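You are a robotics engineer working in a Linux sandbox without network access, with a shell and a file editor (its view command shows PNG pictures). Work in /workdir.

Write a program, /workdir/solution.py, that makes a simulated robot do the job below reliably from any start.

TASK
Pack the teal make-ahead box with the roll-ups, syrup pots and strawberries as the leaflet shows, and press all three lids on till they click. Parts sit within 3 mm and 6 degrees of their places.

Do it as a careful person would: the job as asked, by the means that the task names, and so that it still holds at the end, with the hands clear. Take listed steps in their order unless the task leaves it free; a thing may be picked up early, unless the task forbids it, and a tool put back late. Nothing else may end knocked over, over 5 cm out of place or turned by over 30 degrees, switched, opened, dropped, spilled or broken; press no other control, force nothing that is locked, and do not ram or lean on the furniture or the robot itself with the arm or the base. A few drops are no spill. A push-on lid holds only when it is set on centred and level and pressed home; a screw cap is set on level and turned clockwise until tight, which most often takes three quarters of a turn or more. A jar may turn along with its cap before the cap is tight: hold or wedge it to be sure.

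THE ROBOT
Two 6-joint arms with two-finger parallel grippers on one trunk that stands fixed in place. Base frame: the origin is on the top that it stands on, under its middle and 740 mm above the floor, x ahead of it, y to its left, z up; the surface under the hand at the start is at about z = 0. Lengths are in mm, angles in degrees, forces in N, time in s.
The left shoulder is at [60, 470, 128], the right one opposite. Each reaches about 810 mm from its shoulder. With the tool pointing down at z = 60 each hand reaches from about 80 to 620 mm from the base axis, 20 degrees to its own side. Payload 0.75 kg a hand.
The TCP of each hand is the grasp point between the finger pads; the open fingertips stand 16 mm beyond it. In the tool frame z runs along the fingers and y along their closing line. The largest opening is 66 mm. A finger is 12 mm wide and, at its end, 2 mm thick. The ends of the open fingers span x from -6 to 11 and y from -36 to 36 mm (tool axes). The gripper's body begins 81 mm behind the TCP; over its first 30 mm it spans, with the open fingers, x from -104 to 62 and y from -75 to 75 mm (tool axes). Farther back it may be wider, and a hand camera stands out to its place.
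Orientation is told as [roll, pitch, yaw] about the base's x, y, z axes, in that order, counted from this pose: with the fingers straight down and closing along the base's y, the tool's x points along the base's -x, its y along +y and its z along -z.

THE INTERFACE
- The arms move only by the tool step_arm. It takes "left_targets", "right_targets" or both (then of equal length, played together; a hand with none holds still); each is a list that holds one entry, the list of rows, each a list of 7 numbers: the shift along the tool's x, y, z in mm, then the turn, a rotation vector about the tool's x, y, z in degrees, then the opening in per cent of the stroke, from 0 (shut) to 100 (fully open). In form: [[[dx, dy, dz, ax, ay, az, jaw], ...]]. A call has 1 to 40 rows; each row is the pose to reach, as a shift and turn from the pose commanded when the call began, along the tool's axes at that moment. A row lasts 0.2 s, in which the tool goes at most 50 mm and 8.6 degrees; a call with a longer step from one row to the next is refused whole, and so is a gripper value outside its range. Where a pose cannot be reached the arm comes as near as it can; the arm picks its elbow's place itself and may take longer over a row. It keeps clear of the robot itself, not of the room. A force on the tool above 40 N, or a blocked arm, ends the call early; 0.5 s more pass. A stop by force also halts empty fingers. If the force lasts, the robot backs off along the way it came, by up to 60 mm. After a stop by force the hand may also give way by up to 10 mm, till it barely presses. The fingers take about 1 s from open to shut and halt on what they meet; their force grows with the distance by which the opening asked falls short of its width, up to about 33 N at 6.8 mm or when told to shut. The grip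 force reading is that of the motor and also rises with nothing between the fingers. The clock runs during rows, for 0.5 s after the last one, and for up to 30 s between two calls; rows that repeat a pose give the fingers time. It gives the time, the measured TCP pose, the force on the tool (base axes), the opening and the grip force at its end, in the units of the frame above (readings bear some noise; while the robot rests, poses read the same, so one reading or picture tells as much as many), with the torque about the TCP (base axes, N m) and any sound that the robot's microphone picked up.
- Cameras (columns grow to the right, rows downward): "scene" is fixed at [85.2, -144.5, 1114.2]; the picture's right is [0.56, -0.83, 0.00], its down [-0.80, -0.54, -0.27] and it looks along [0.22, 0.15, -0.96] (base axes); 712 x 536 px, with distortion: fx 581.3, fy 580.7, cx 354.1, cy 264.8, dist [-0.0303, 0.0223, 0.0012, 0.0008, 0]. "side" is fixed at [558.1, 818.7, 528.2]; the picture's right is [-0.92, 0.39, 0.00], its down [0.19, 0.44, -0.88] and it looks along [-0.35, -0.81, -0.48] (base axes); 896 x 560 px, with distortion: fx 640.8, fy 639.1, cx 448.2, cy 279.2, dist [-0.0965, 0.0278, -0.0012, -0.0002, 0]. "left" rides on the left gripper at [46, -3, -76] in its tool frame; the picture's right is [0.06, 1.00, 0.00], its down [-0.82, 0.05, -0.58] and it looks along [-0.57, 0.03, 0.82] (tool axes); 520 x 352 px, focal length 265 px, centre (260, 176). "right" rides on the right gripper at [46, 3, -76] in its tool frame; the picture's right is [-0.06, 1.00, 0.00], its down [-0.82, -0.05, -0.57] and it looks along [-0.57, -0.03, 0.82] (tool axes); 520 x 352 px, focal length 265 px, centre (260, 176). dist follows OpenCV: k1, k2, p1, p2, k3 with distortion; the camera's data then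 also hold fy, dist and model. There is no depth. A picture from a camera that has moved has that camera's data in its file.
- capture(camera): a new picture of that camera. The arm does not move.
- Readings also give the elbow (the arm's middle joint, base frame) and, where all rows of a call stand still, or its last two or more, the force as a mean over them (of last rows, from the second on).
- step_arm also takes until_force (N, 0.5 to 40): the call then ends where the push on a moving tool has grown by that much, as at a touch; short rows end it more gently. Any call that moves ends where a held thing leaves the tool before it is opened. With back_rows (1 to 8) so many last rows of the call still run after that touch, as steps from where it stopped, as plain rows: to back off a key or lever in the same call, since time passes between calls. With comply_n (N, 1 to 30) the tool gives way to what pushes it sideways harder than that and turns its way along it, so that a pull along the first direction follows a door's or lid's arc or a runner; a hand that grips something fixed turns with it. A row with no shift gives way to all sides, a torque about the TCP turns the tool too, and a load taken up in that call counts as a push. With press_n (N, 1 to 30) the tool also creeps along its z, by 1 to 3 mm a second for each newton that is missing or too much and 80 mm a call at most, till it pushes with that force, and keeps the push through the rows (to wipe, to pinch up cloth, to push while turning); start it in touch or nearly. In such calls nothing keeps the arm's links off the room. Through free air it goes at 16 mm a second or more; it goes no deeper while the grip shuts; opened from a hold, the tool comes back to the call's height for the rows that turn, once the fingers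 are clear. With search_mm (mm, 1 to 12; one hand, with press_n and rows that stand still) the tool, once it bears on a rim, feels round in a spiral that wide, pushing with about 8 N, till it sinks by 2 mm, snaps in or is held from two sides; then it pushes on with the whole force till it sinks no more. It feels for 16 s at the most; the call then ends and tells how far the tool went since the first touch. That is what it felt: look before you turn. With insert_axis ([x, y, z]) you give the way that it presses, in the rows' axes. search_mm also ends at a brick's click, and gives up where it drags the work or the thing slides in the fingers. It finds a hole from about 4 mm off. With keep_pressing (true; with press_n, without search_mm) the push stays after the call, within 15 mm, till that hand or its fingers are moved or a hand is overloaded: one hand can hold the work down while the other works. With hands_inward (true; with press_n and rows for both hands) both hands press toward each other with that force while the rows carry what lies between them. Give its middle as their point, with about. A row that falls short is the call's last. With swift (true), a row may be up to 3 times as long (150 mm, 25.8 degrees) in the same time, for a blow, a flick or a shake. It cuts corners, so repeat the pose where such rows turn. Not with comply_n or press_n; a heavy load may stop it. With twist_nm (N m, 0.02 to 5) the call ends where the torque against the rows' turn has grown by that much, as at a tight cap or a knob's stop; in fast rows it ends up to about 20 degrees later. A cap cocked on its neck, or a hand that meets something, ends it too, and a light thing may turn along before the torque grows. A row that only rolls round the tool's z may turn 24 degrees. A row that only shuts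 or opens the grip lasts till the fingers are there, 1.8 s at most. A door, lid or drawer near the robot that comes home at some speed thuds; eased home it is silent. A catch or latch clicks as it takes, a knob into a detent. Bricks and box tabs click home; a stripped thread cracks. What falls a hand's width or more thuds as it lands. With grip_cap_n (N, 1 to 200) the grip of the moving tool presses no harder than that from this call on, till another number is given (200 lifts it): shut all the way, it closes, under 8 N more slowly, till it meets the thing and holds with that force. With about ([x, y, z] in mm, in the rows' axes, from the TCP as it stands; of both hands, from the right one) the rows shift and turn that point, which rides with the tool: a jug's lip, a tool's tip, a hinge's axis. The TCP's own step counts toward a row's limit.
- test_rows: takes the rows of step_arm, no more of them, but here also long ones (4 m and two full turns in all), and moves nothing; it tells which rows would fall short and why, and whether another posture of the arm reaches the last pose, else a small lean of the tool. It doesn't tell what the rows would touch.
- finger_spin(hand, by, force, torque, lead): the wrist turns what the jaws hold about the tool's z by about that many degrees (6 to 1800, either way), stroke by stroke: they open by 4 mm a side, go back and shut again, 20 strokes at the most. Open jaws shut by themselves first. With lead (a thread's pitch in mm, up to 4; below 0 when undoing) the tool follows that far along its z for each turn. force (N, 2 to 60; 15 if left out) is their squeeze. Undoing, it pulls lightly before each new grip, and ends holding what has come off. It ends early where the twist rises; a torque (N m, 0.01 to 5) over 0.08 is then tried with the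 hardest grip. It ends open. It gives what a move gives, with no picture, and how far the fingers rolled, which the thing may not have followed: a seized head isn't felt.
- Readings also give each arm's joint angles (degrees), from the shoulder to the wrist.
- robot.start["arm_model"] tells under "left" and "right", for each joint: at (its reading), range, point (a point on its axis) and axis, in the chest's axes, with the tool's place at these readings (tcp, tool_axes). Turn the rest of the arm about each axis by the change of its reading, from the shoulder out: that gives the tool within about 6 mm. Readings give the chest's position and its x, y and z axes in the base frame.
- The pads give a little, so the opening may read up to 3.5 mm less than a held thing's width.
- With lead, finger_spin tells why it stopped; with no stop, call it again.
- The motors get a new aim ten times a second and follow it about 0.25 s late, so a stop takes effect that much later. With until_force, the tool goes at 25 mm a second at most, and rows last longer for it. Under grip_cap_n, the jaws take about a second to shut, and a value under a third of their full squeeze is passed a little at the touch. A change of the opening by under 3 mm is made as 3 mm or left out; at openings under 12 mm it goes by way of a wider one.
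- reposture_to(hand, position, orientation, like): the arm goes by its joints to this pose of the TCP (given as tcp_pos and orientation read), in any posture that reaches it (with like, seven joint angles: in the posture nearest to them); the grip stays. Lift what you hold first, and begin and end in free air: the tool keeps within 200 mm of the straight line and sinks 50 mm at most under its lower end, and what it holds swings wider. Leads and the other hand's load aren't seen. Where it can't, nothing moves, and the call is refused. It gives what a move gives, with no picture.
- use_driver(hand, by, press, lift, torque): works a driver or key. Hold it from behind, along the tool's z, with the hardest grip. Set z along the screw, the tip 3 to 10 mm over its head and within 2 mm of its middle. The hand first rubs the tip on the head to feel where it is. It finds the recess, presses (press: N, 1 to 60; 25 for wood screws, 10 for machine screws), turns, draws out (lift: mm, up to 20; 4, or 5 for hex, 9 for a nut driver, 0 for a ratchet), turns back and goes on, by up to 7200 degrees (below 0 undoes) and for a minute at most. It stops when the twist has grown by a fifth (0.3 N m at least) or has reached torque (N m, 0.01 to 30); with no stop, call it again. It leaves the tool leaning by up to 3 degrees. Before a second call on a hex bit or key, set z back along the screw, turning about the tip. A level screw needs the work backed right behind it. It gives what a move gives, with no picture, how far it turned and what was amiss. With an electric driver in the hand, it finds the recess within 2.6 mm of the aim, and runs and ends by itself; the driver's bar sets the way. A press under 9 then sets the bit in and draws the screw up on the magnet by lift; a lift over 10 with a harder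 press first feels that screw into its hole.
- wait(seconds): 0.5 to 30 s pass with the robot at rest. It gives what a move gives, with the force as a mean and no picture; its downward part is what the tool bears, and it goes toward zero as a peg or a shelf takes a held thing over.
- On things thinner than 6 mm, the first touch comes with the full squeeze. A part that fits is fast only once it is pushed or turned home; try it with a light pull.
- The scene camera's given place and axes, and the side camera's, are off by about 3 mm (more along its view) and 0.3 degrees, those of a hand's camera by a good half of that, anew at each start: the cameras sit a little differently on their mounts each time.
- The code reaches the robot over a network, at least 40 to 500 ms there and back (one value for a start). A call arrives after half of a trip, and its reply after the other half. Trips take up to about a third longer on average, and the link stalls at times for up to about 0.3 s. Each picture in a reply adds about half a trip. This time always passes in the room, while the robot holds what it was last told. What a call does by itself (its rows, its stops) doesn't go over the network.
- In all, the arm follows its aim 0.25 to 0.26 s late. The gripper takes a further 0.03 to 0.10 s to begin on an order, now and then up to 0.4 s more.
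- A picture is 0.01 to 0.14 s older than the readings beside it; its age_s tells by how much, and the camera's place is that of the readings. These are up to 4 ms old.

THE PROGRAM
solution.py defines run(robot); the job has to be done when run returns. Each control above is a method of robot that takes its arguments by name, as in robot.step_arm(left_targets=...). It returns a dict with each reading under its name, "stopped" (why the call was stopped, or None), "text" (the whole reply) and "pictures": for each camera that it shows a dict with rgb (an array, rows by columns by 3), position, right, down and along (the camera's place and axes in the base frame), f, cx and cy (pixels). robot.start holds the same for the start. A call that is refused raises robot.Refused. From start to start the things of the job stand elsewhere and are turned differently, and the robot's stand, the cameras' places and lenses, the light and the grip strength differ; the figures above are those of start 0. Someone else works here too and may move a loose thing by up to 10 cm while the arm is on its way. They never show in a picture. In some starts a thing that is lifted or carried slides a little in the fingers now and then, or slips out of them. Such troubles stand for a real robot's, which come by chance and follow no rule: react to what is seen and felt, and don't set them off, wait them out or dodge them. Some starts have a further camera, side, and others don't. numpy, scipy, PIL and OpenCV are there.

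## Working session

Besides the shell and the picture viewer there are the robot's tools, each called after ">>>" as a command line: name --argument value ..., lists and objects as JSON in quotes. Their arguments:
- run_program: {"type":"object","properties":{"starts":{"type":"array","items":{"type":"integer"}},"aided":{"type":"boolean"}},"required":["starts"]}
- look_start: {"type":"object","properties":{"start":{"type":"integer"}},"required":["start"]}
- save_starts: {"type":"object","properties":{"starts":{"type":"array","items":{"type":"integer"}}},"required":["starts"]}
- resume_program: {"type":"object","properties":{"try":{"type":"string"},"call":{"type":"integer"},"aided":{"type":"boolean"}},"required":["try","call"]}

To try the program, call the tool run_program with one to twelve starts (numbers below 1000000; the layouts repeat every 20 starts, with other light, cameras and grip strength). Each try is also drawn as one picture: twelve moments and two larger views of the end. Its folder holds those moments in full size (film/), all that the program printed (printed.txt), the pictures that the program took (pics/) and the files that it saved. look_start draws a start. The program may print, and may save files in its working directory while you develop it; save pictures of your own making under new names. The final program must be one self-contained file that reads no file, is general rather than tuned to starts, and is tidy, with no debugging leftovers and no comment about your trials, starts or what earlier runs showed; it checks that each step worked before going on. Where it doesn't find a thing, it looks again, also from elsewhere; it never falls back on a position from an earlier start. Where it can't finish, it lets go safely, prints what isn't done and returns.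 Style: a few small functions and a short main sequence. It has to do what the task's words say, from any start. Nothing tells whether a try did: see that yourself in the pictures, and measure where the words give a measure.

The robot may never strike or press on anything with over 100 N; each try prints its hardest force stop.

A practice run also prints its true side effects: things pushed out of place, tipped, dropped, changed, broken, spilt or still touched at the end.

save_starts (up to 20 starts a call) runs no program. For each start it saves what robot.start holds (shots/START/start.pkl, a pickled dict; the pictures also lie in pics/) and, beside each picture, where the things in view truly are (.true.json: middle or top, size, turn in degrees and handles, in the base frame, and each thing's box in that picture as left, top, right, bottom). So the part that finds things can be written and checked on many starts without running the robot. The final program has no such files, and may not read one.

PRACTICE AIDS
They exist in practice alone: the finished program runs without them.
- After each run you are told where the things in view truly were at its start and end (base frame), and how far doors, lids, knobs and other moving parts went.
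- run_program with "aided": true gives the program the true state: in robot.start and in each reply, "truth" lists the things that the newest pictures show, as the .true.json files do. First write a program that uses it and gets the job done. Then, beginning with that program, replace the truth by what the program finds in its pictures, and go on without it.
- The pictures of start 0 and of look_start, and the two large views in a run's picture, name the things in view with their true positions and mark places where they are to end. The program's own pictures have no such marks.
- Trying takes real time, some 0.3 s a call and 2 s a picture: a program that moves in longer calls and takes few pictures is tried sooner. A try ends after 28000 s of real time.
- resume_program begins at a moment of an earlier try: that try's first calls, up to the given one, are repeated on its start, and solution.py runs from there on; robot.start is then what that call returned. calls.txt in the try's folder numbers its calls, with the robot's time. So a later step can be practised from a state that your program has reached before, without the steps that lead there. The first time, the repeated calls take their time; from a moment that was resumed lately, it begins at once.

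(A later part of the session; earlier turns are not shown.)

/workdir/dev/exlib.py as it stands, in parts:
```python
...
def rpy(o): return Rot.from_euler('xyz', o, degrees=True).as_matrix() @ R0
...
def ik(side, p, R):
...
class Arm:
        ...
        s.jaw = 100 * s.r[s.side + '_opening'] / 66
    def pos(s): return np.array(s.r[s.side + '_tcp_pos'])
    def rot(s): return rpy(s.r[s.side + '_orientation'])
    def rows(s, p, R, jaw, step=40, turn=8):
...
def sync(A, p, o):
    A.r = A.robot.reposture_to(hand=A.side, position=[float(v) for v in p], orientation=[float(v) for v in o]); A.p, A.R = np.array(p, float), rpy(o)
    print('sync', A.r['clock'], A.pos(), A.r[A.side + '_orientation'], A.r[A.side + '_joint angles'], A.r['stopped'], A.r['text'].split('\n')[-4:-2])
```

View /workdir/w/s1.png

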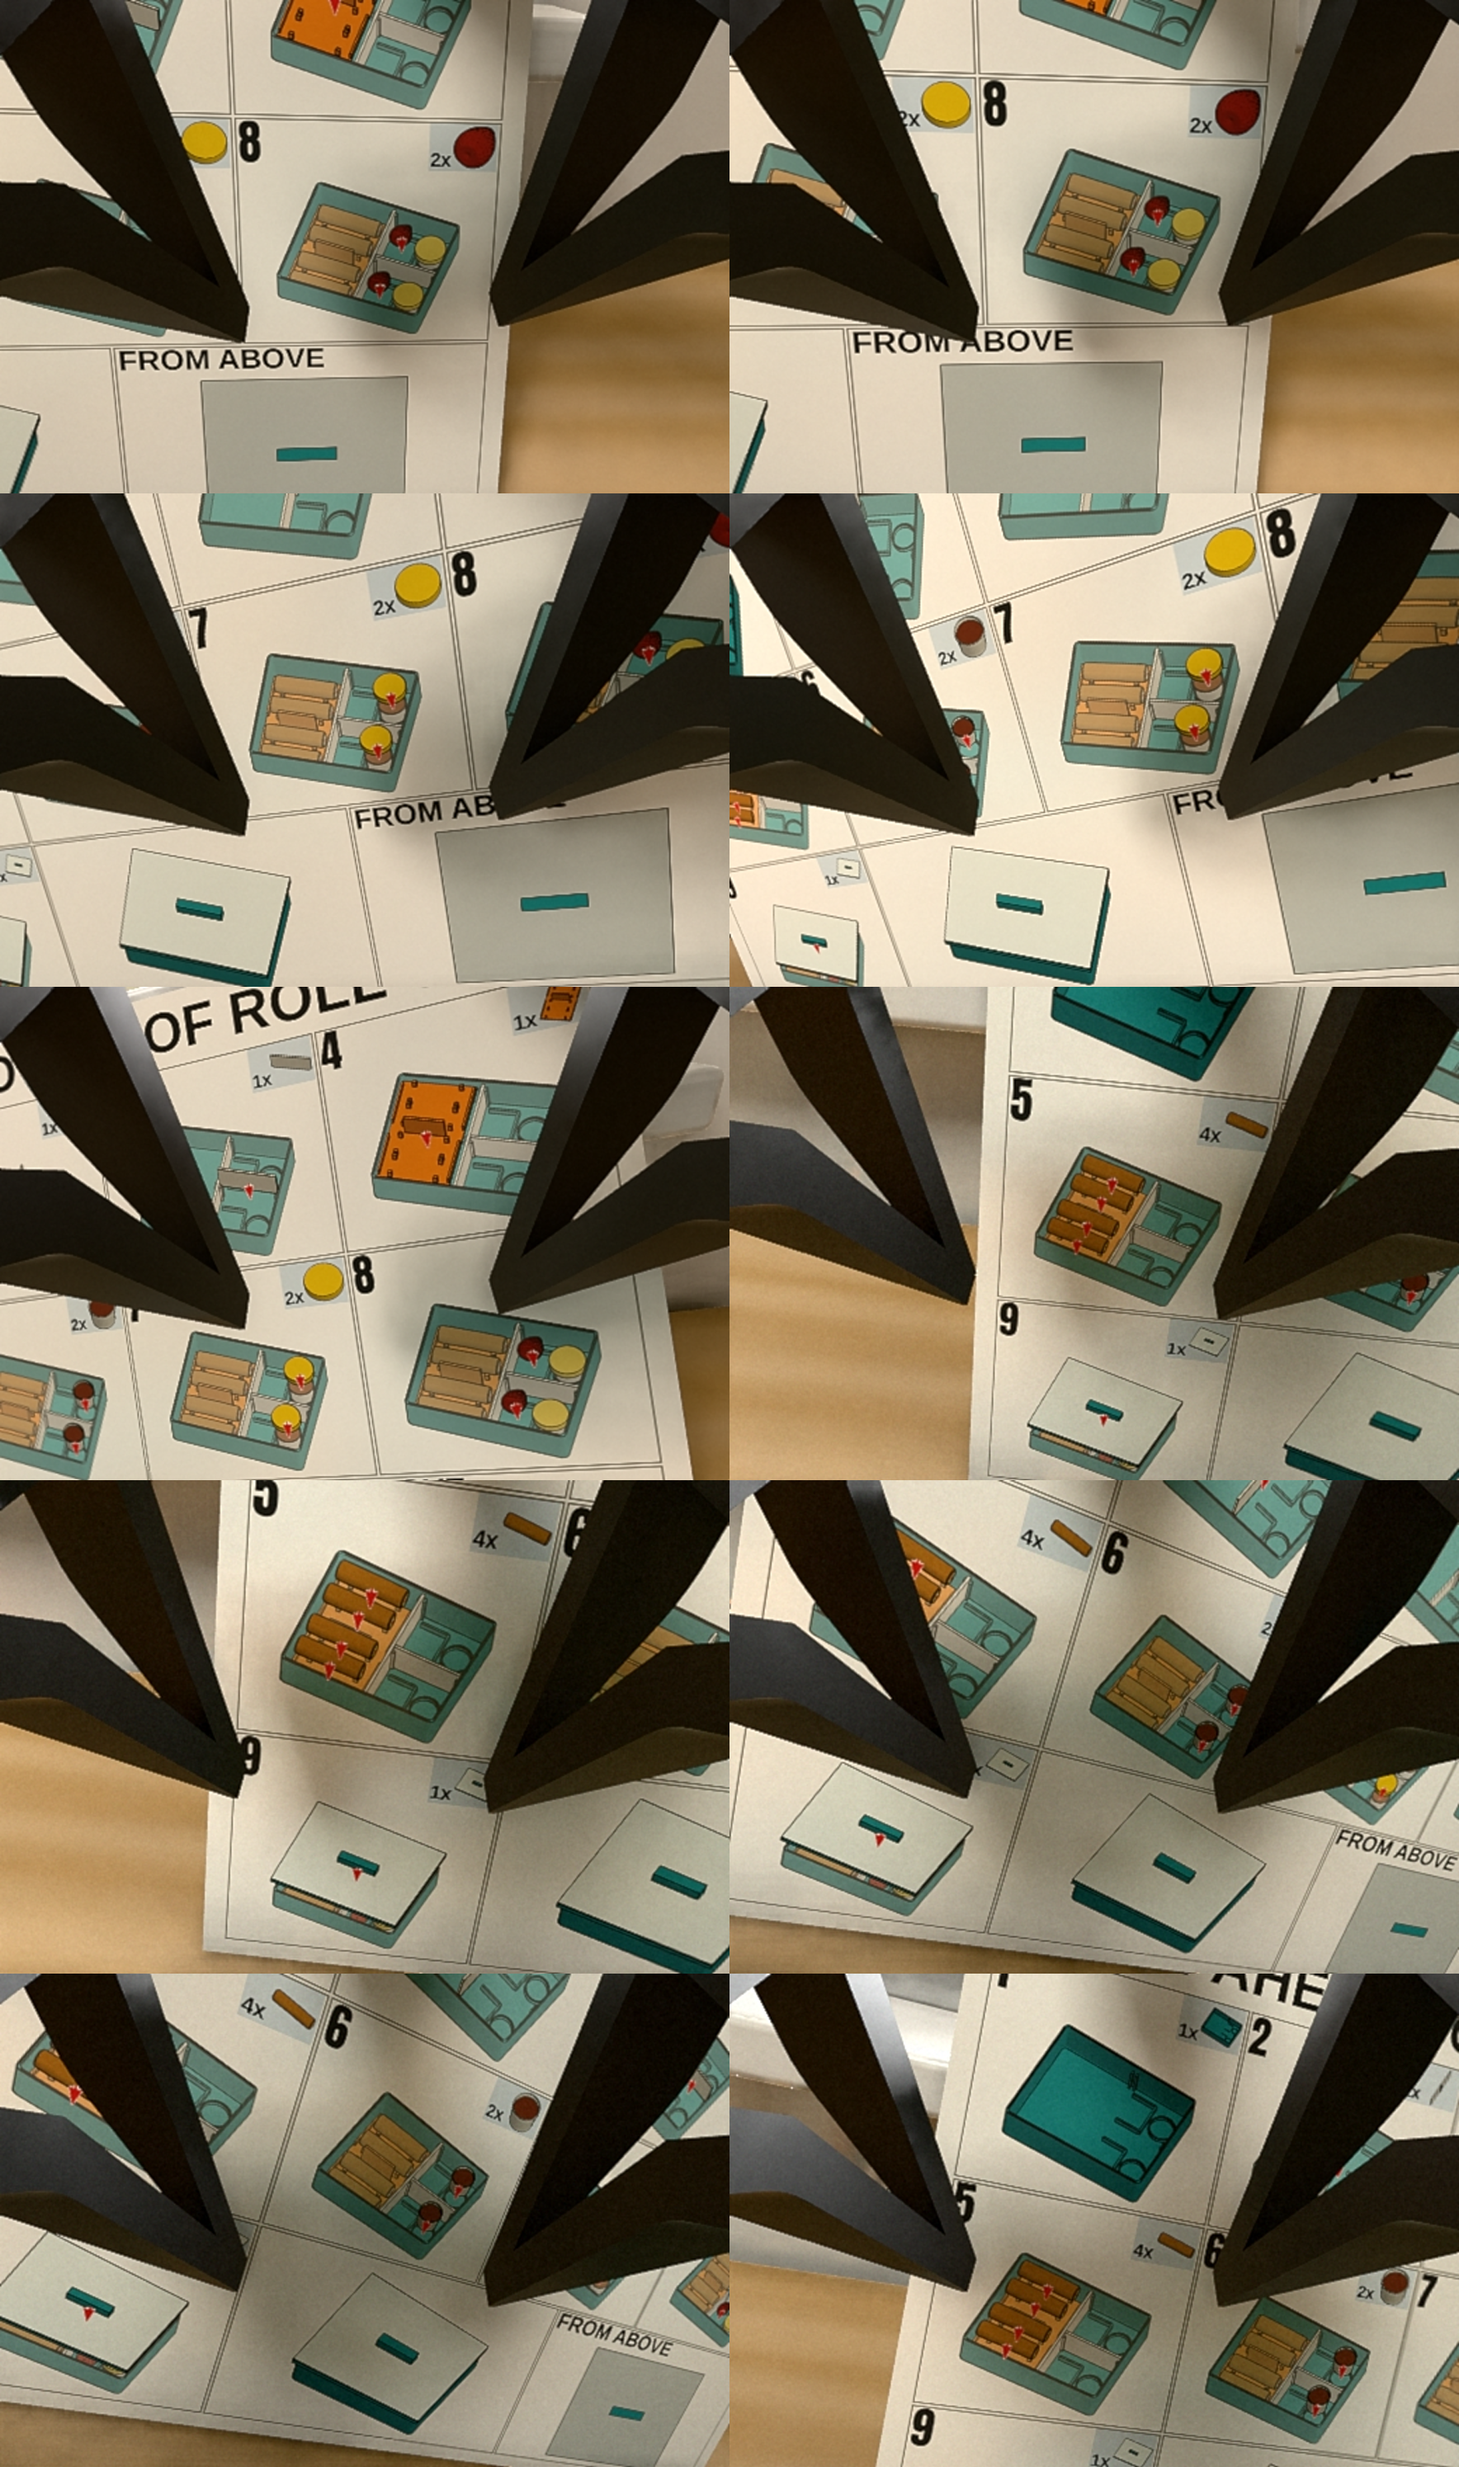

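View /workdir/w/s.png

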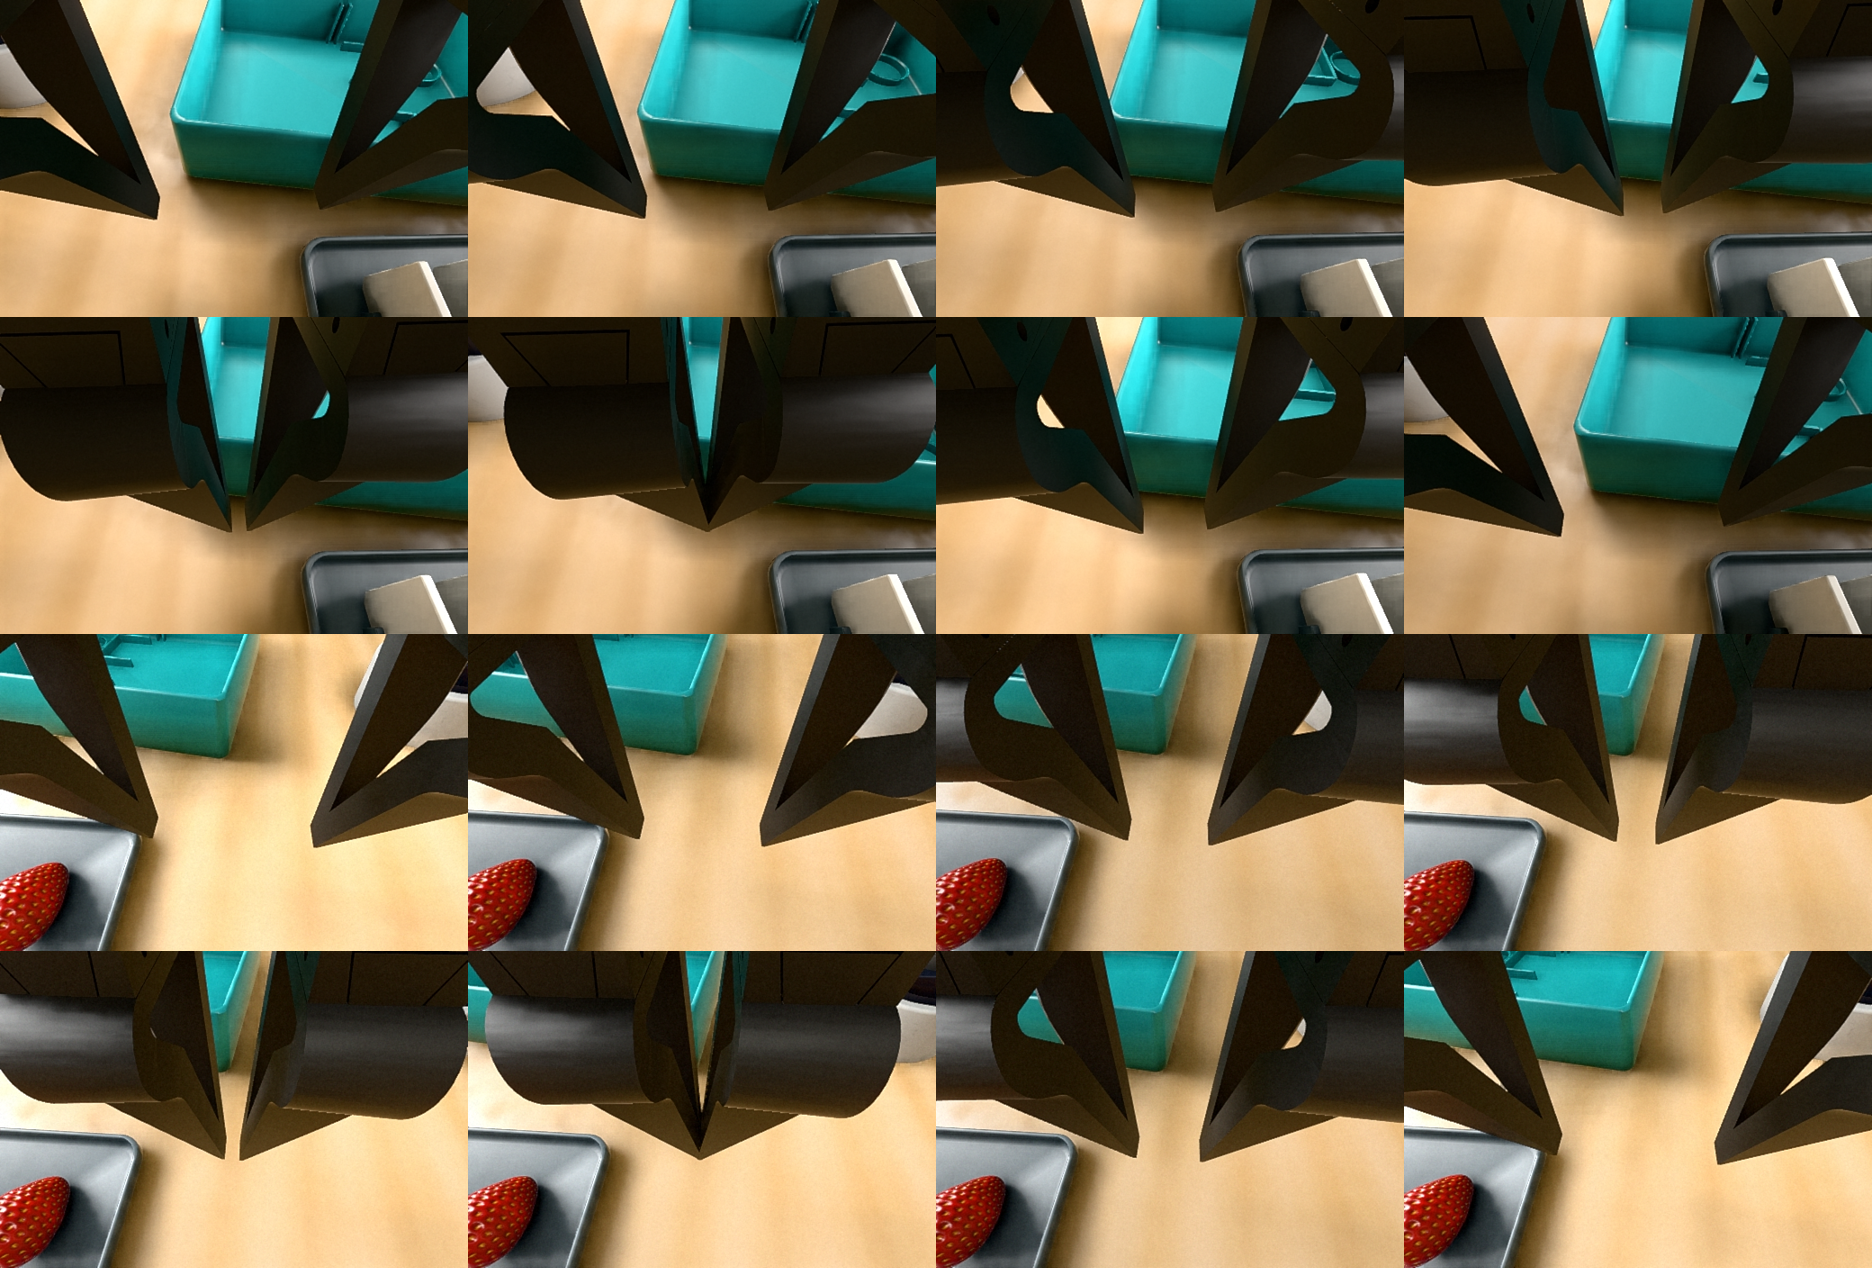

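```bash
cd /workdir && cat > dev/t7.py <<'E'
import sys; sys.path.insert(0,'dev')
from exlib import *
import matplotlib; matplotlib.use('Agg'); import matplotlib.pyplot as plt
np.set_printoptions(precision=2,suppress=True,linewidth=200)
L=pickle.load(open('runs/006_start12/log.pkl','rb'))
F=[l for l in L if l['tag']=='fric']
fig,ax=plt.subplots(3,6,figsize=(20,10))
for g in range(3):
    S=F[g*40:g*40+40]; s=S[0]['side']
    qc=np.array([ik(s,l['p'],l['R'])[0] for l in S]); q=np.array([ik(s,l['r'][s+'_tcp_pos'],rpy(l['r'][s+'_orientation']))[0] for l in S])
    qr=np.array([np.array(l['r'][s+'_joint angles'])[[0,1,3,4,5,6]]*(np.array([-1,1,1,-1,1,-1]) if s=='left' else 1) for l in S])
    print(s,q.mean(0),(qr-q).mean(0),(qr-q).std(0))
    for j in range(6):
        x=qc[1:,j]-q[:-1,j]; y=q[1:,j]-qc[1:,j]
        ax[g,j].scatter(x,y,c=np.arange(39)%2,cmap='coolwarm'); ax[g,j].grid(); ax[g,j].set_title(f'{s} j{j} err vs cmd-prev')
plt.tight_layout(); plt.savefig('w/s.png',dpi=80)
print(L[-1]['r'].keys()); print(F[0]['r']['text'])
E
python dev/t7.py; cat shots/12/pics/*scene.true.json | head -70
```

```text
{"time_s": 0.0, "things": [{"name": "make-ahead box", "centre": [266.0, -33.0, 28.0], "size": [230.0, 186.0, 56.0], "yaw": -7.0, "tilt": 0, "foot_top_z": [0.0, 56.0], "box": [320, 203, 452, 352]}, {"name": "long divider", "centre": [283.0, -260.0, 27.0], "size": [177.0, 12.0, 46.0], "yaw": -90.0, "tilt": 0, "foot_top_z": [4.0, 50.0], "box": [495, 280, 564, 292]}, {"name": "short divider", "centre": [243.0, -225.0, 27.0], "size": [100.0, 4.0, 46.0], "yaw": -90.0, "tilt": 0, "foot_top_z": [4.0, 50.0]}, {"name": "roll-up rack", "centre": [410.0, 380.0, 24.0], "size": [108.0, 172.0, 40.0], "yaw": -90.0, "tilt": 0, "foot_top_z": [4.0, 45.0], "box": [139, 128, 211, 224]}, {"name":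 "french toast roll-up", "centre": [484.0, 225.0, 22.0], "size": [95.0, 25.0, 26.0], "yaw": -90.0, "tilt": 6, "foot_top_z": [8.0, 36.0], "box": [234, 135, 287, 155]}, {"name": "french toast roll-up", "centre": [428.0, 225.0, 22.0], "size": [95.0, 25.0, 26.0], "yaw": -90.0, "tilt": 6, "foot_top_z": [8.0, 36.0], "box": [230, 164, 283, 184]}, {"name": "french toast roll-up", "centre": [372.0, 225.0, 22.0], "size": [95.0, 25.0, 26.0], "yaw": -90.0, "tilt": 6, "foot_top_z": [8.0, 36.0], "box": [225, 194, 279, 213]}, {"name": "french toast roll-up", "centre": [316.0, 225.0, 22.0], "size": [95.0, 25.0, 26.0], "yaw": -90.0, "tilt": 6, "foot_top_z": [8.0, 36.0], "box": [221, 224, 275, 244]}, {"name": "syrup pot", "centre": [260.0, 410.0, 21.0], "size": [42.0, 42.0, 33.0], "yaw": -90.0, "tilt": 0, "foot_top_z": [4.0, 37.0], "box": [129, 239, 157, 262]}, {"name": "garnish strawberry", "centre": [253.0, 260.0, 21.0], "size": [43.0, 33.0, 32.0], "yaw": -90.0, "tilt": 0, "foot_top_z": [5.0, 37.0], "box": [213, 256, 237, 275]}, {"name": "syrup pot", "centre": [260.0, 335.0, 21.0], "size": [42.0, 42.0, 33.0], "yaw": -90.0, "tilt": 0, "foot_top_z": [5.0, 38.0], "box": [170, 244, 196, 267]}, {"name": "garnish strawberry", "centre": [253.0, 185.0, 21.0], "size": [43.0, 33.0, 32.0], "yaw": -90.0, "tilt": 0, "foot_top_z": [5.0, 37.0], "box": [253, 261, 277, 280]}, {"name": "syrup pot lid", "centre": [135.0, -312.0, 5.0], "size": [48.0, 48.0, 10.0], "yaw": -47.0, "tilt": 0, "foot_top_z": [0.0, 11.0], "box": [514, 356, 541, 383]}, {"name": "syrup pot lid", "centre": [255.0, -425.0, 9.0], "size": [48.0, 48.0, 10.0], "yaw": -90.0, "tilt": 0, "foot_top_z": [4.0, 15.0], "box": [583, 298, 610, 324]}, {"name": "make-ahead box lid", "centre": [415.0, -315.0, 18.0], "size": [237.0, 193.0, 27.0], "yaw":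 -90.0, "tilt": 0, "foot_top_z": [4.0, 31.0], "box": [476, 160, 614, 277]}, {"name": "roll-up tray", "centre": [365.0, 295.0, 9.0], "size": [320.0, 310.0, 17.0], "yaw": -90.0, "tilt": 0, "foot_top_z": [-1.0, 18.0], "box": [119, 114, 311, 297]}]}Traceback (most recent call last):
  File "/workdir/dev/t7.py", line 3, in <module>
    import matplotlib; matplotlib.use('Agg'); import matplotlib.pyplot as plt
    ^^^^^^^^^^^^^^^^^
ModuleNotFoundError: No module named 'matplotlib'
```

View /workdir/w/s.png

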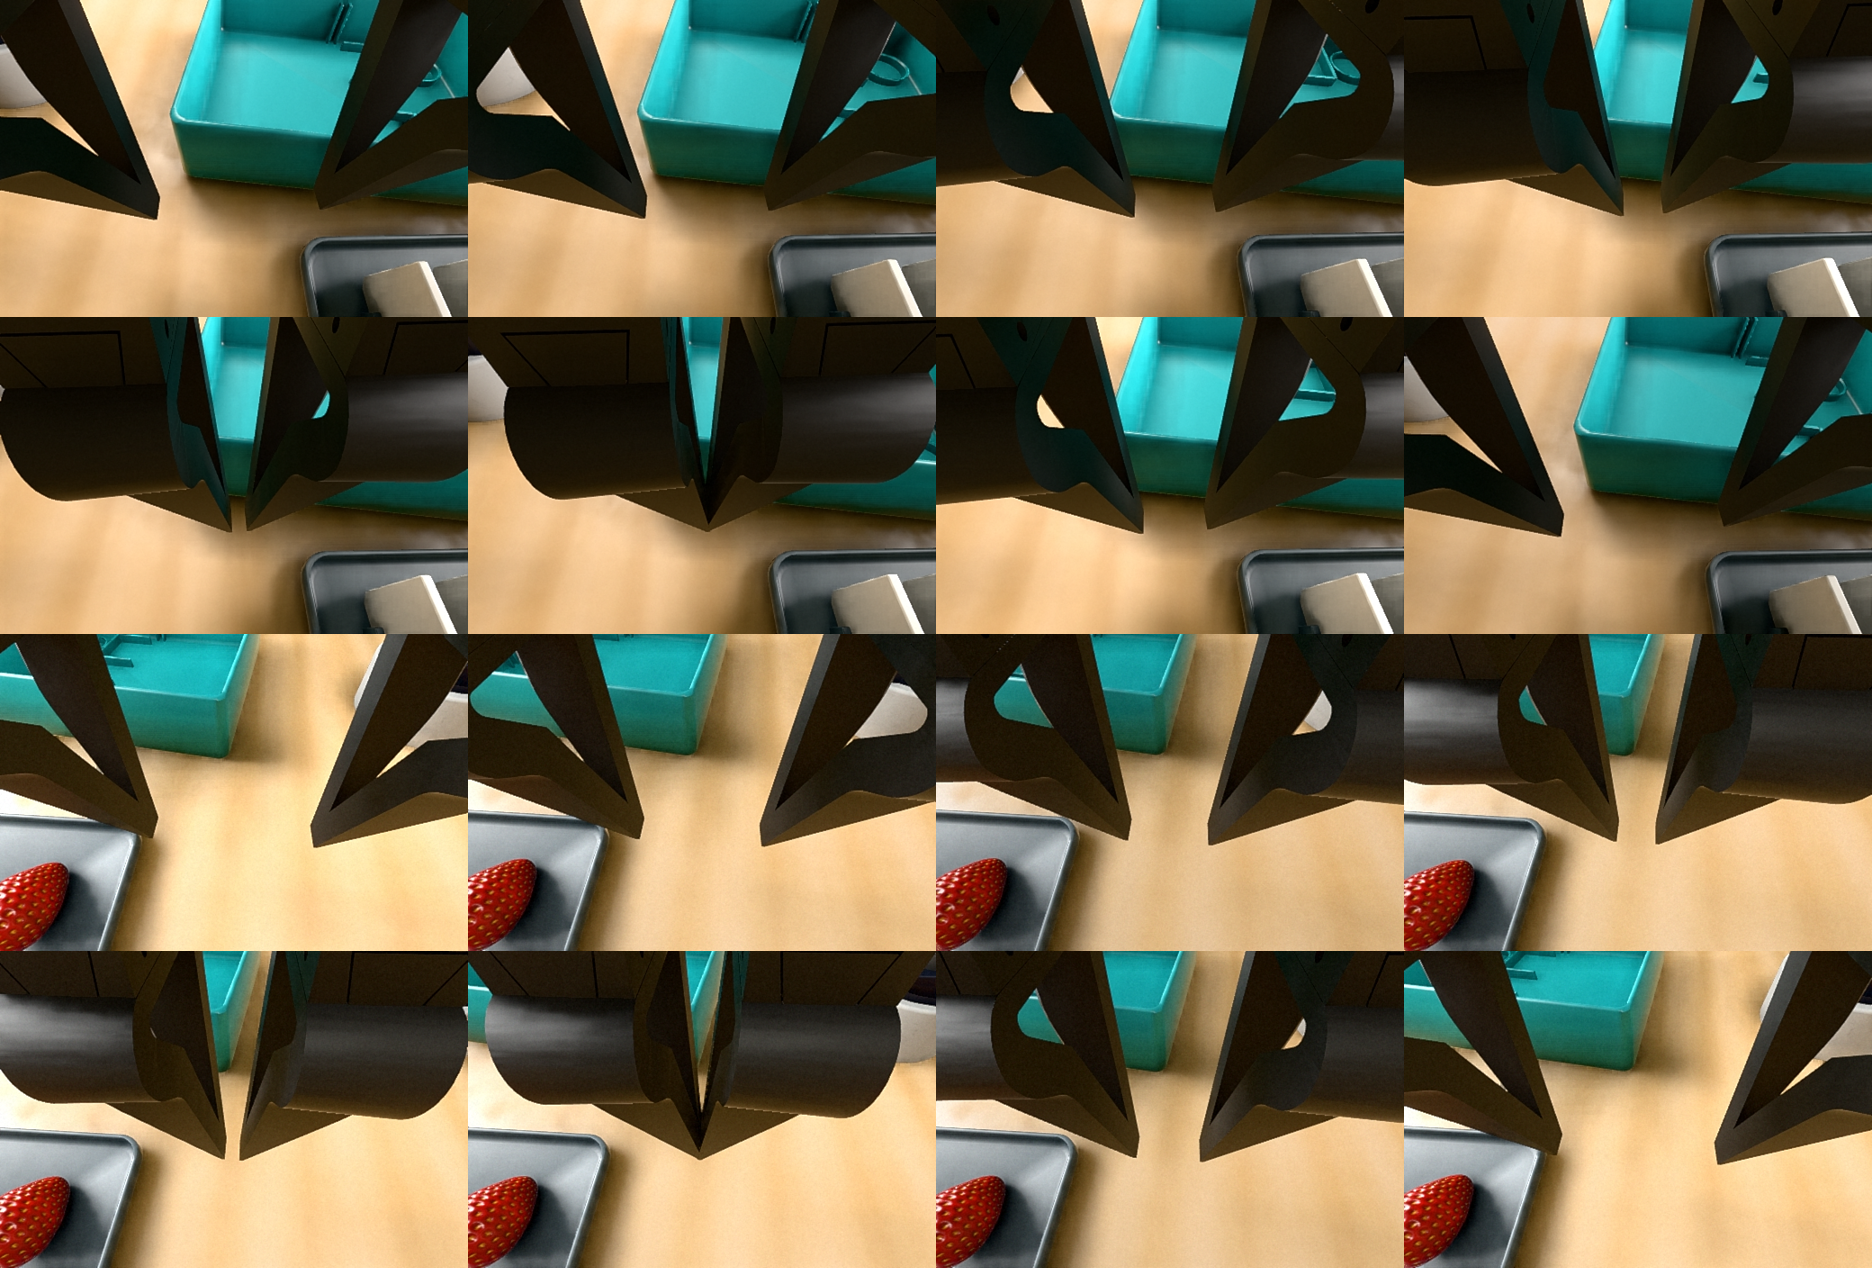

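```bash
cd /workdir && cat > dev/plot.py <<'E'
import numpy as np, cv2
COL=[(200,0,0),(0,0,220),(0,150,0),(0,140,200),(150,0,150),(100,100,0)]
def panel(series,title='',w=300,h=260,line=False,xl=None,yl=None):
    im=np.full((h,w,3),255,np.uint8); X=np.concatenate([s[0] for s in series]); Y=np.concatenate([s[1] for s in series])
    x0,x1=xl or (X.min(),X.max()); y0,y1=yl or (Y.min(),Y.max()); x1+=1e-9; y1+=1e-9
    f=lambda x,y:(int(35+(x-x0)/(x1-x0)*(w-45)),int(h-22-(y-y0)/(y1-y0)*(h-45)))
    def ticks(a,b):
        st=10**np.floor(np.log10((b-a)/2.5)); st*=5 if (b-a)/st>15 else 2 if (b-a)/st>7 else 1
        return np.arange(np.ceil(a/st)*st,b,st)
    for t in ticks(x0,x1): cv2.line(im,f(t,y0),f(t,y1),(220,220,220)); cv2.putText(im,'%g'%round(t,4),(f(t,y0)[0]-10,h-6),0,.35,(0,0,0))
    for t in ticks(y0,y1): cv2.line(im,f(x0,t),f(x1,t),(220,220,220)); cv2.putText(im,'%g'%round(t,4),(2,f(x0,t)[1]+3),0,.35,(0,0,0))
    for k,(x,y) in enumerate(series):
        P=[f(a,b) for a,b in zip(x,y)]
        for p in P: cv2.circle(im,p,2,COL[k%6],-1)
        if line: cv2.polylines(im,[np.array(P)],False,COL[k%6])
    cv2.putText(im,title,(35,14),0,.45,(0,0,0)); return im
def grid(ims,cols,out='w/s.png'):
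    ims=list(ims)
    while len(ims)%cols: ims.append(np.zeros_like(ims[0]))
    cv2.imwrite(out,np.vstack([np.hstack(ims[i:i+cols]) for i in range(0,len(ims),cols)]))
E
cat > dev/t7.py <<'E'
import sys; sys.path.insert(0,'dev')
from exlib import *
from plot import *
np.set_printoptions(precision=2,suppress=True,linewidth=200)
L=pickle.load(open('runs/006_start12/log.pkl','rb'))
F=[l for l in L if l['tag']=='fric']; ims=[]
for g in range(3):
    S=F[g*40:g*40+40]; s=S[0]['side']
    qc=np.array([ik(s,l['p'],l['R'])[0] for l in S]); q=np.array([ik(s,l['r'][s+'_tcp_pos'],rpy(l['r'][s+'_orientation']))[0] for l in S])
    qr=np.array([np.array(l['r'][s+'_joint angles'])[[0,1,3,4,5,6]]*(np.array([-1,1,1,-1,1,-1]) if s=='left' else 1) for l in S])
    print(s,q.mean(0),(qr-q).mean(0),(qr-q).std(0))
    for j in range(6):
        x=qc[1:,j]-q[:-1,j]; y=q[1:,j]-qc[1:,j]
        ims.append(panel([(x[::2],y[::2]),(x[1::2],y[1::2])],f'{s} j{j} err vs cmd-prev'))
grid(ims,6)
print(F[0]['r']['text'])
E
python dev/t7.py
```

```text
right [64.47 28.93 73.4   0.1  79.42 64.4 ] [-0.    0.01  0.01  0.02  0.01 -0.05] [0.03 0.04 0.05 0.04 0.05 0.04]
left [-64.91  31.08  70.2    0.02  80.6  -65.12] [ 0.01  0.01  0.01 -0.05  0.01  0.06] [0.03 0.04 0.05 0.04 0.05 0.05]
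right [ 35.3   -5.17 124.42  -0.01  61.92  35.15] [-0.01  0.03 -0.01  0.04  0.02 -0.07] [0.04 0.03 0.04 0.04 0.04 0.06]
clock: 72.6
left_tcp_pos: [298.0, 299.7, 193.9]
left_orientation: [0.7, 0.8, -0.3]
left_contact_force: [-0.4, 0.4, -1.7]
left_torque: [-0.04, -0.02, -0.01]
left_opening: 66.0
left_grasp_force: 0.1
left_joint angles: [35.7, -11.4, 0.0, 109.1, -0.1, 83.3, 35.3]
left_elbow: [59.1, 471.0, 434.0]
right_tcp_pos: [272.1, -29.9, 108.4]
right_orientation: [-0.8, -0.2, -0.3]
right_contact_force: [-1.1, -2.2, -1.1]
right_torque: [0.04, -0.06, -0.03]
right_opening: 66.0
right_grasp_force: 0.1
right_joint angles: [64.5, 28.6, 0.0, 71.9, -0.5, 80.2, 64.8]
right_elbow: [144.0, -293.0, 362.8]
right joints allow a turn about the tool's z of: [110.0, -240.0]
chest position: [-0.0, 0.1, 127.9]
chest axes: [[1.0, 0.0, 0.0], [0.0, 1.0, 0.0], [0.0, 0.0, 1.0]]
```

View /workdir/w/s.png

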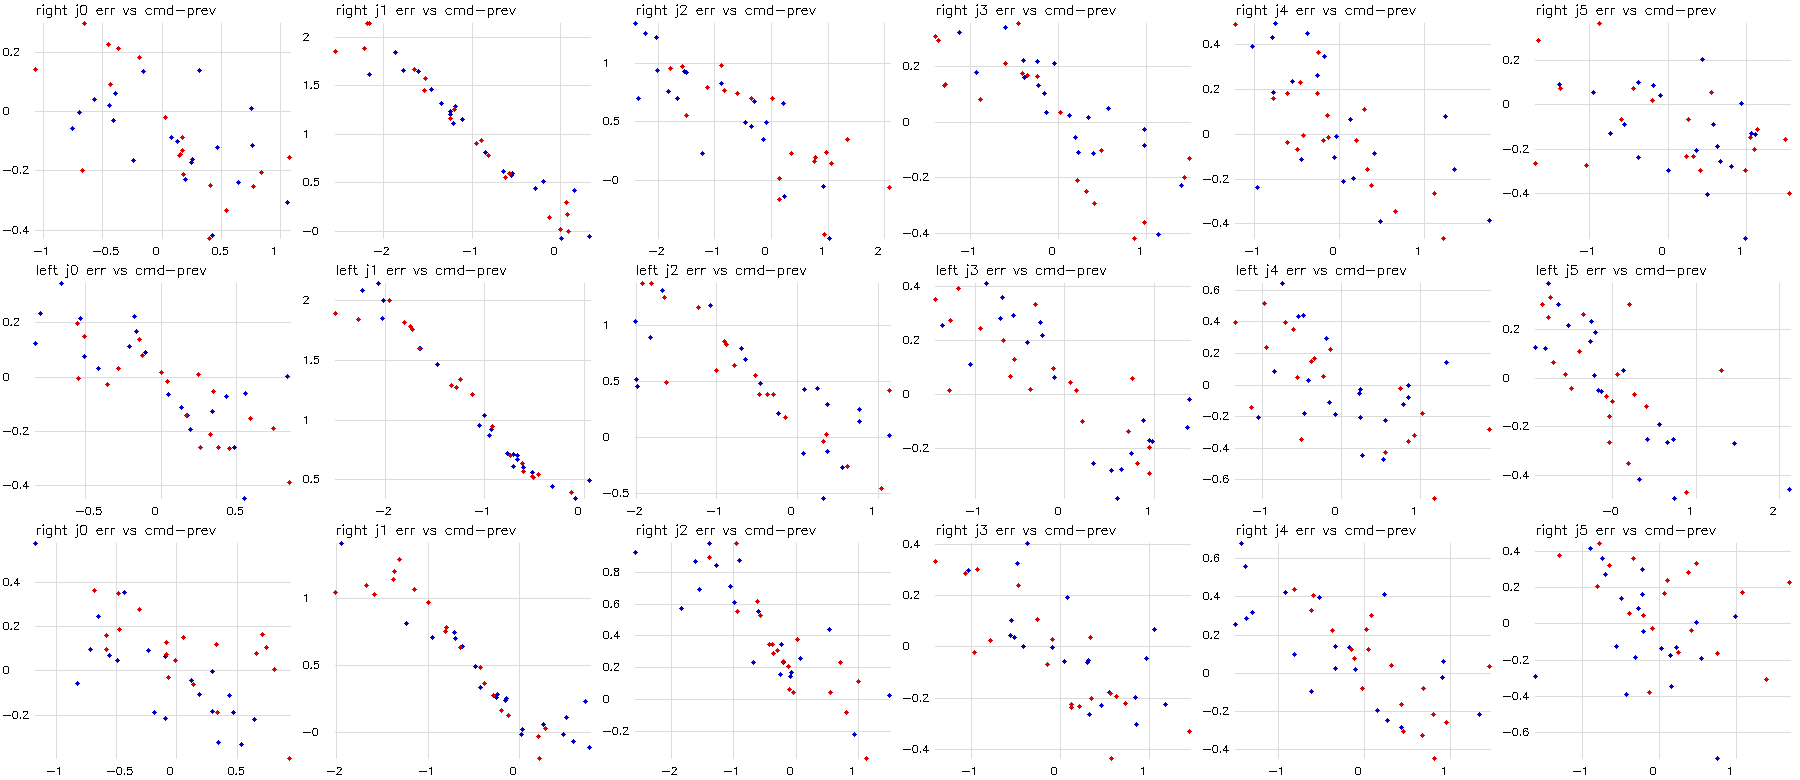

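```bash
cd /workdir && cat > dev/t8.py <<'E'
import sys; sys.path.insert(0,'dev')
from exlib import *
from plot import *
np.set_printoptions(precision=2,suppress=True,linewidth=200)
L=pickle.load(open('runs/006_start12/log.pkl','rb'))
F=[l for l in L if l['tag']=='fric'][:40]
for l in F[:20]:
    r=l['r']; print(r['clock'],r['left_tcp_pos'],r['left_orientation'],r['left_joint angles'],r['left_elbow'],r['left_contact_force'])
for l in L[:20]:
    r=l['r']
    if l['kind']=='go': print(r['clock'],r['right_tcp_pos'],r['right_orientation'],r['right_joint angles'],r['right_contact_force'],r['right_torque'])
    else: p=r['pictures']['right']; print('   cam',p['position'],p['along'],p['right'],p.get('age_s'))
E
python dev/t8.py
```

```text
72.6 [298.0, 299.7, 193.9] [0.7, 0.8, -0.3] [35.7, -11.4, 0.0, 109.1, -0.1, 83.3, 35.3] [59.1, 471.0, 434.0] [-0.4, 0.4, -1.7]
74.0 [298.1, 299.7, 194.0] [0.7, 0.7, -0.3] [35.7, -11.4, 0.0, 109.1, -0.1, 83.4, 35.3] [59.1, 471.0, 434.0] [0.2, -0.2, -0.9]
75.0 [298.2, 299.7, 194.1] [0.7, 0.7, -0.3] [35.7, -11.4, 0.0, 109.1, -0.1, 83.4, 35.3] [59.1, 471.0, 434.0] [0.8, 0.1, -1.1]
76.3 [298.2, 299.7, 194.2] [0.7, 0.7, -0.3] [35.7, -11.4, 0.0, 109.1, -0.1, 83.4, 35.3] [59.1, 471.0, 434.0] [-1.2, 1.0, -0.8]
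77.3 [298.3, 299.7, 194.2] [0.7, 0.7, -0.3] [35.7, -11.4, 0.0, 109.1, -0.1, 83.4, 35.3] [59.1, 471.0, 434.0] [0.0, 0.5, -0.2]
78.6 [298.3, 299.7, 194.3] [0.7, 0.7, -0.3] [35.6, -11.4, 0.0, 109.0, -0.1, 83.4, 35.3] [59.1, 471.0, 434.0] [-0.8, 0.6, 0.2]
79.7 [298.4, 299.7, 194.4] [0.7, 0.7, -0.3] [35.6, -11.4, 0.0, 109.0, -0.1, 83.4, 35.3] [59.1, 471.0, 434.0] [-0.6, -0.5, 0.2]
81.0 [298.4, 299.7, 194.4] [0.7, 0.7, -0.3] [35.6, -11.4, 0.0, 109.0, -0.1, 83.4, 35.3] [59.1, 471.0, 434.0] [-0.3, -0.2, 0.1]
82.0 [298.4, 299.7, 194.5] [0.7, 0.7, -0.3] [35.6, -11.4, 0.0, 109.0, -0.1, 83.4, 35.3] [59.1, 471.0, 434.0] [-0.6, -0.5, -1.0]
83.3 [298.5, 299.7, 194.5] [0.7, 0.7, -0.3] [35.6, -11.4, 0.0, 109.0, -0.1, 83.4, 35.3] [59.1, 471.0, 434.0] [0.6, 0.1, -0.6]
84.4 [298.5, 299.7, 194.6] [0.7, 0.7, -0.3] [35.6, -11.4, 0.0, 109.0, -0.2, 83.4, 35.3] [59.1, 471.0, 434.0] [-0.4, 0.3, -1.3]
85.7 [298.5, 299.7, 194.6] [0.7, 0.7, -0.3] [35.6, -11.4, 0.0, 109.0, -0.2, 83.4, 35.3] [59.1, 471.0, 434.0] [0.3, 0.9, 1.0]
86.9 [298.6, 299.7, 194.6] [0.7, 0.7, -0.2] [35.6, -11.4, 0.0, 109.0, -0.2, 83.4, 35.4] [59.1, 471.0, 434.0] [0.6, 0.0, -0.6]
88.2 [298.6, 299.8, 194.7] [0.7, 0.7, -0.2] [35.6, -11.4, 0.0, 109.0, -0.2, 83.4, 35.4] [59.1, 471.0, 434.0] [0.5, 0.2, 0.1]
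89.2 [298.6, 299.8, 194.7] [0.7, 0.6, -0.2] [35.6, -11.4, 0.0, 109.0, -0.2, 83.4, 35.4] [59.1, 471.0, 434.0] [-1.0, 0.1, -0.6]
90.5 [298.6, 299.8, 194.7] [0.7, 0.6, -0.2] [35.6, -11.4, 0.0, 109.0, -0.2, 83.4, 35.4] [59.1, 471.0, 434.0] [0.0, -0.4, 0.2]
91.6 [298.7, 299.8, 194.8] [0.7, 0.6, -0.2] [35.6, -11.4, 0.0, 109.0, -0.2, 83.4, 35.4] [59.1, 471.0, 434.0] [-0.2, 0.4, -0.2]
92.8 [298.7, 299.8, 194.8] [0.7, 0.6, -0.2] [35.6, -11.4, 0.0, 109.0, -0.2, 83.4, 35.4] [59.1, 471.0, 434.0] [0.9, 0.3, -0.5]
93.9 [298.7, 299.8, 194.8] [0.7, 0.6, -0.2] [35.6, -11.4, 0.0, 108.9, -0.2, 83.4, 35.4] [59.1, 471.0, 434.0] [0.2, -0.1, -1.3]
95.2 [298.7, 299.8, 194.8] [0.7, 0.6, -0.2] [35.6, -11.4, 0.0, 108.9, -0.2, 83.4, 35.4] [59.1, 471.0, 434.0] [0.0, 0.0, 0.6]
5.0 [169.6, -148.6, 194.3] [-1.6, 0.4, 0.2] [71.2, -2.3, 0.0, 99.2, -0.1, 84.7, 71.0] [0.6, 2.7, -0.3] [-0.04, -0.02, 0.04]
8.2 [170.1, -149.9, 68.8] [0.2, 0.5, 90.0] [71.0, 4.5, 0.0, 116.3, 0.0, 59.8, -19.0] [0.7, -0.1, 1.0] [-0.09, -0.01, 0.0]
10.1 [170.0, -150.1, 68.3] [0.2, 0.5, 90.0] [71.0, 4.5, 0.0, 116.4, 0.0, 59.7, -19.0] [-0.3, -0.9, 1.4] [-0.06, 0.0, 0.0]
   cam [ 167.5 -196.3  144.5] [ 0.03  0.57 -0.82] [-1.    0.06  0.  ] 0.025
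12.7 [170.2, -150.5, 67.4] [0.1, 0.5, 89.9] [71.0, 4.5, 0.0, 116.7, -0.1, 59.4, -18.9] [0.5, 0.3, 0.9] [-0.04, 0.01, -0.02]
   cam [ 167.6 -196.7  142.9] [ 0.03  0.57 -0.82] [-1.    0.06  0.  ] 0.034
15.3 [169.8, -150.7, 67.1] [0.2, 0.5, 89.9] [71.0, 4.6, 0.0, 116.7, 0.0, 59.4, -18.9] [-0.2, -1.3, 0.6] [0.02, -0.04, 0.03]
   cam [ 167.3 -196.7  142.7] [ 0.03  0.57 -0.82] [-1.    0.06  0.  ] 0.027
17.9 [170.1, -150.9, 66.9] [0.1, 0.6, 89.9] [71.0, 4.6, 0.0, 116.7, -0.1, 59.4, -18.8] [-0.1, -0.8, 0.6] [-0.04, 0.08, -0.03]
   cam [ 167.6 -196.9  142.5] [ 0.03  0.57 -0.82] [-1.    0.06  0.  ] 0.039
20.8 [169.7, -151.0, 66.6] [0.2, 0.6, 90.0] [71.0, 4.6, 0.0, 116.7, 0.0, 59.4, -19.0] [-0.2, -0.3, 0.3] [0.03, -0.01, -0.01]
   cam [ 167.3 -197.   142.3] [ 0.03  0.57 -0.82] [-1.    0.06  0.  ] 0.046
23.2 [170.0, -151.2, 66.4] [0.1, 0.7, 89.9] [71.0, 4.6, 0.0, 116.7, -0.2, 59.4, -18.9] [0.0, 0.1, 1.3] [-0.07, 0.03, 0.04]
   cam [ 167.5 -197.   142.3] [ 0.03  0.56 -0.82] [-1.    0.06  0.  ] 0.018
26.1 [169.3, -151.6, 66.3] [0.2, 0.8, 90.0] [71.0, 4.6, 0.0, 116.7, -0.1, 59.5, -19.0] [-0.6, -0.8, 0.1] [0.07, -0.04, 0.04]
   cam [ 167.1 -197.2  142.3] [ 0.03  0.56 -0.83] [-1.    0.06  0.  ] 0.018
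28.9 [169.7, -150.8, 66.2] [0.2, 0.6, 90.0] [71.0, 4.7, 0.0, 116.8, 0.0, 59.3, -19.0] [0.8, 1.2, 0.9] [-0.03, 0.05, 0.0]
   cam [ 167.4 -196.9  142. ] [ 0.03  0.57 -0.82] [-1.    0.06  0.  ] 0.028
31.1 [169.8, -150.6, 186.9] [0.5, 1.7, 90.0] [71.0, -2.3, 0.0, 100.7, -0.1, 83.5, -18.9] [0.5, 1.2, -0.9] [0.05, -0.03, 0.02]
34.4 [297.4, -299.9, 193.5] [-0.8, 1.2, 0.3] [35.6, -11.2, 0.0, 109.0, 0.1, 83.7, 35.2] [-0.5, 0.9, -0.8] [0.04, -0.06, -0.01]
```

```bash
cd /workdir && cat > dev/t9.py <<'E'
import pickle,cv2,numpy as np
L=pickle.load(open('runs/006_start12/log.pkl','rb'))
S=[l for l in L if l['tag']=='fing']
ims=[]
for k in (0,2,8,10):
    im=list(S[k]['r']['pictures'].values())[0]['rgb'][:,:,::-1]
    im=(255*(im/255.)**.45).astype(np.uint8); im=cv2.resize(im,None,fx=1.9,fy=1.9,interpolation=cv2.INTER_CUBIC)
    for x in range(0,520,50): cv2.putText(im,str(x),(int(x*1.9),12),0,.4,(0,0,255))
    for y in range(50,352,50): cv2.putText(im,str(y),(0,int(y*1.9)),0,.4,(0,0,255))
    ims.append(im)
cv2.imwrite('w/s.png',np.vstack([np.hstack(ims[:2]),np.hstack(ims[2:])]))
E
python dev/t9.py
```

```text
(no output)
```

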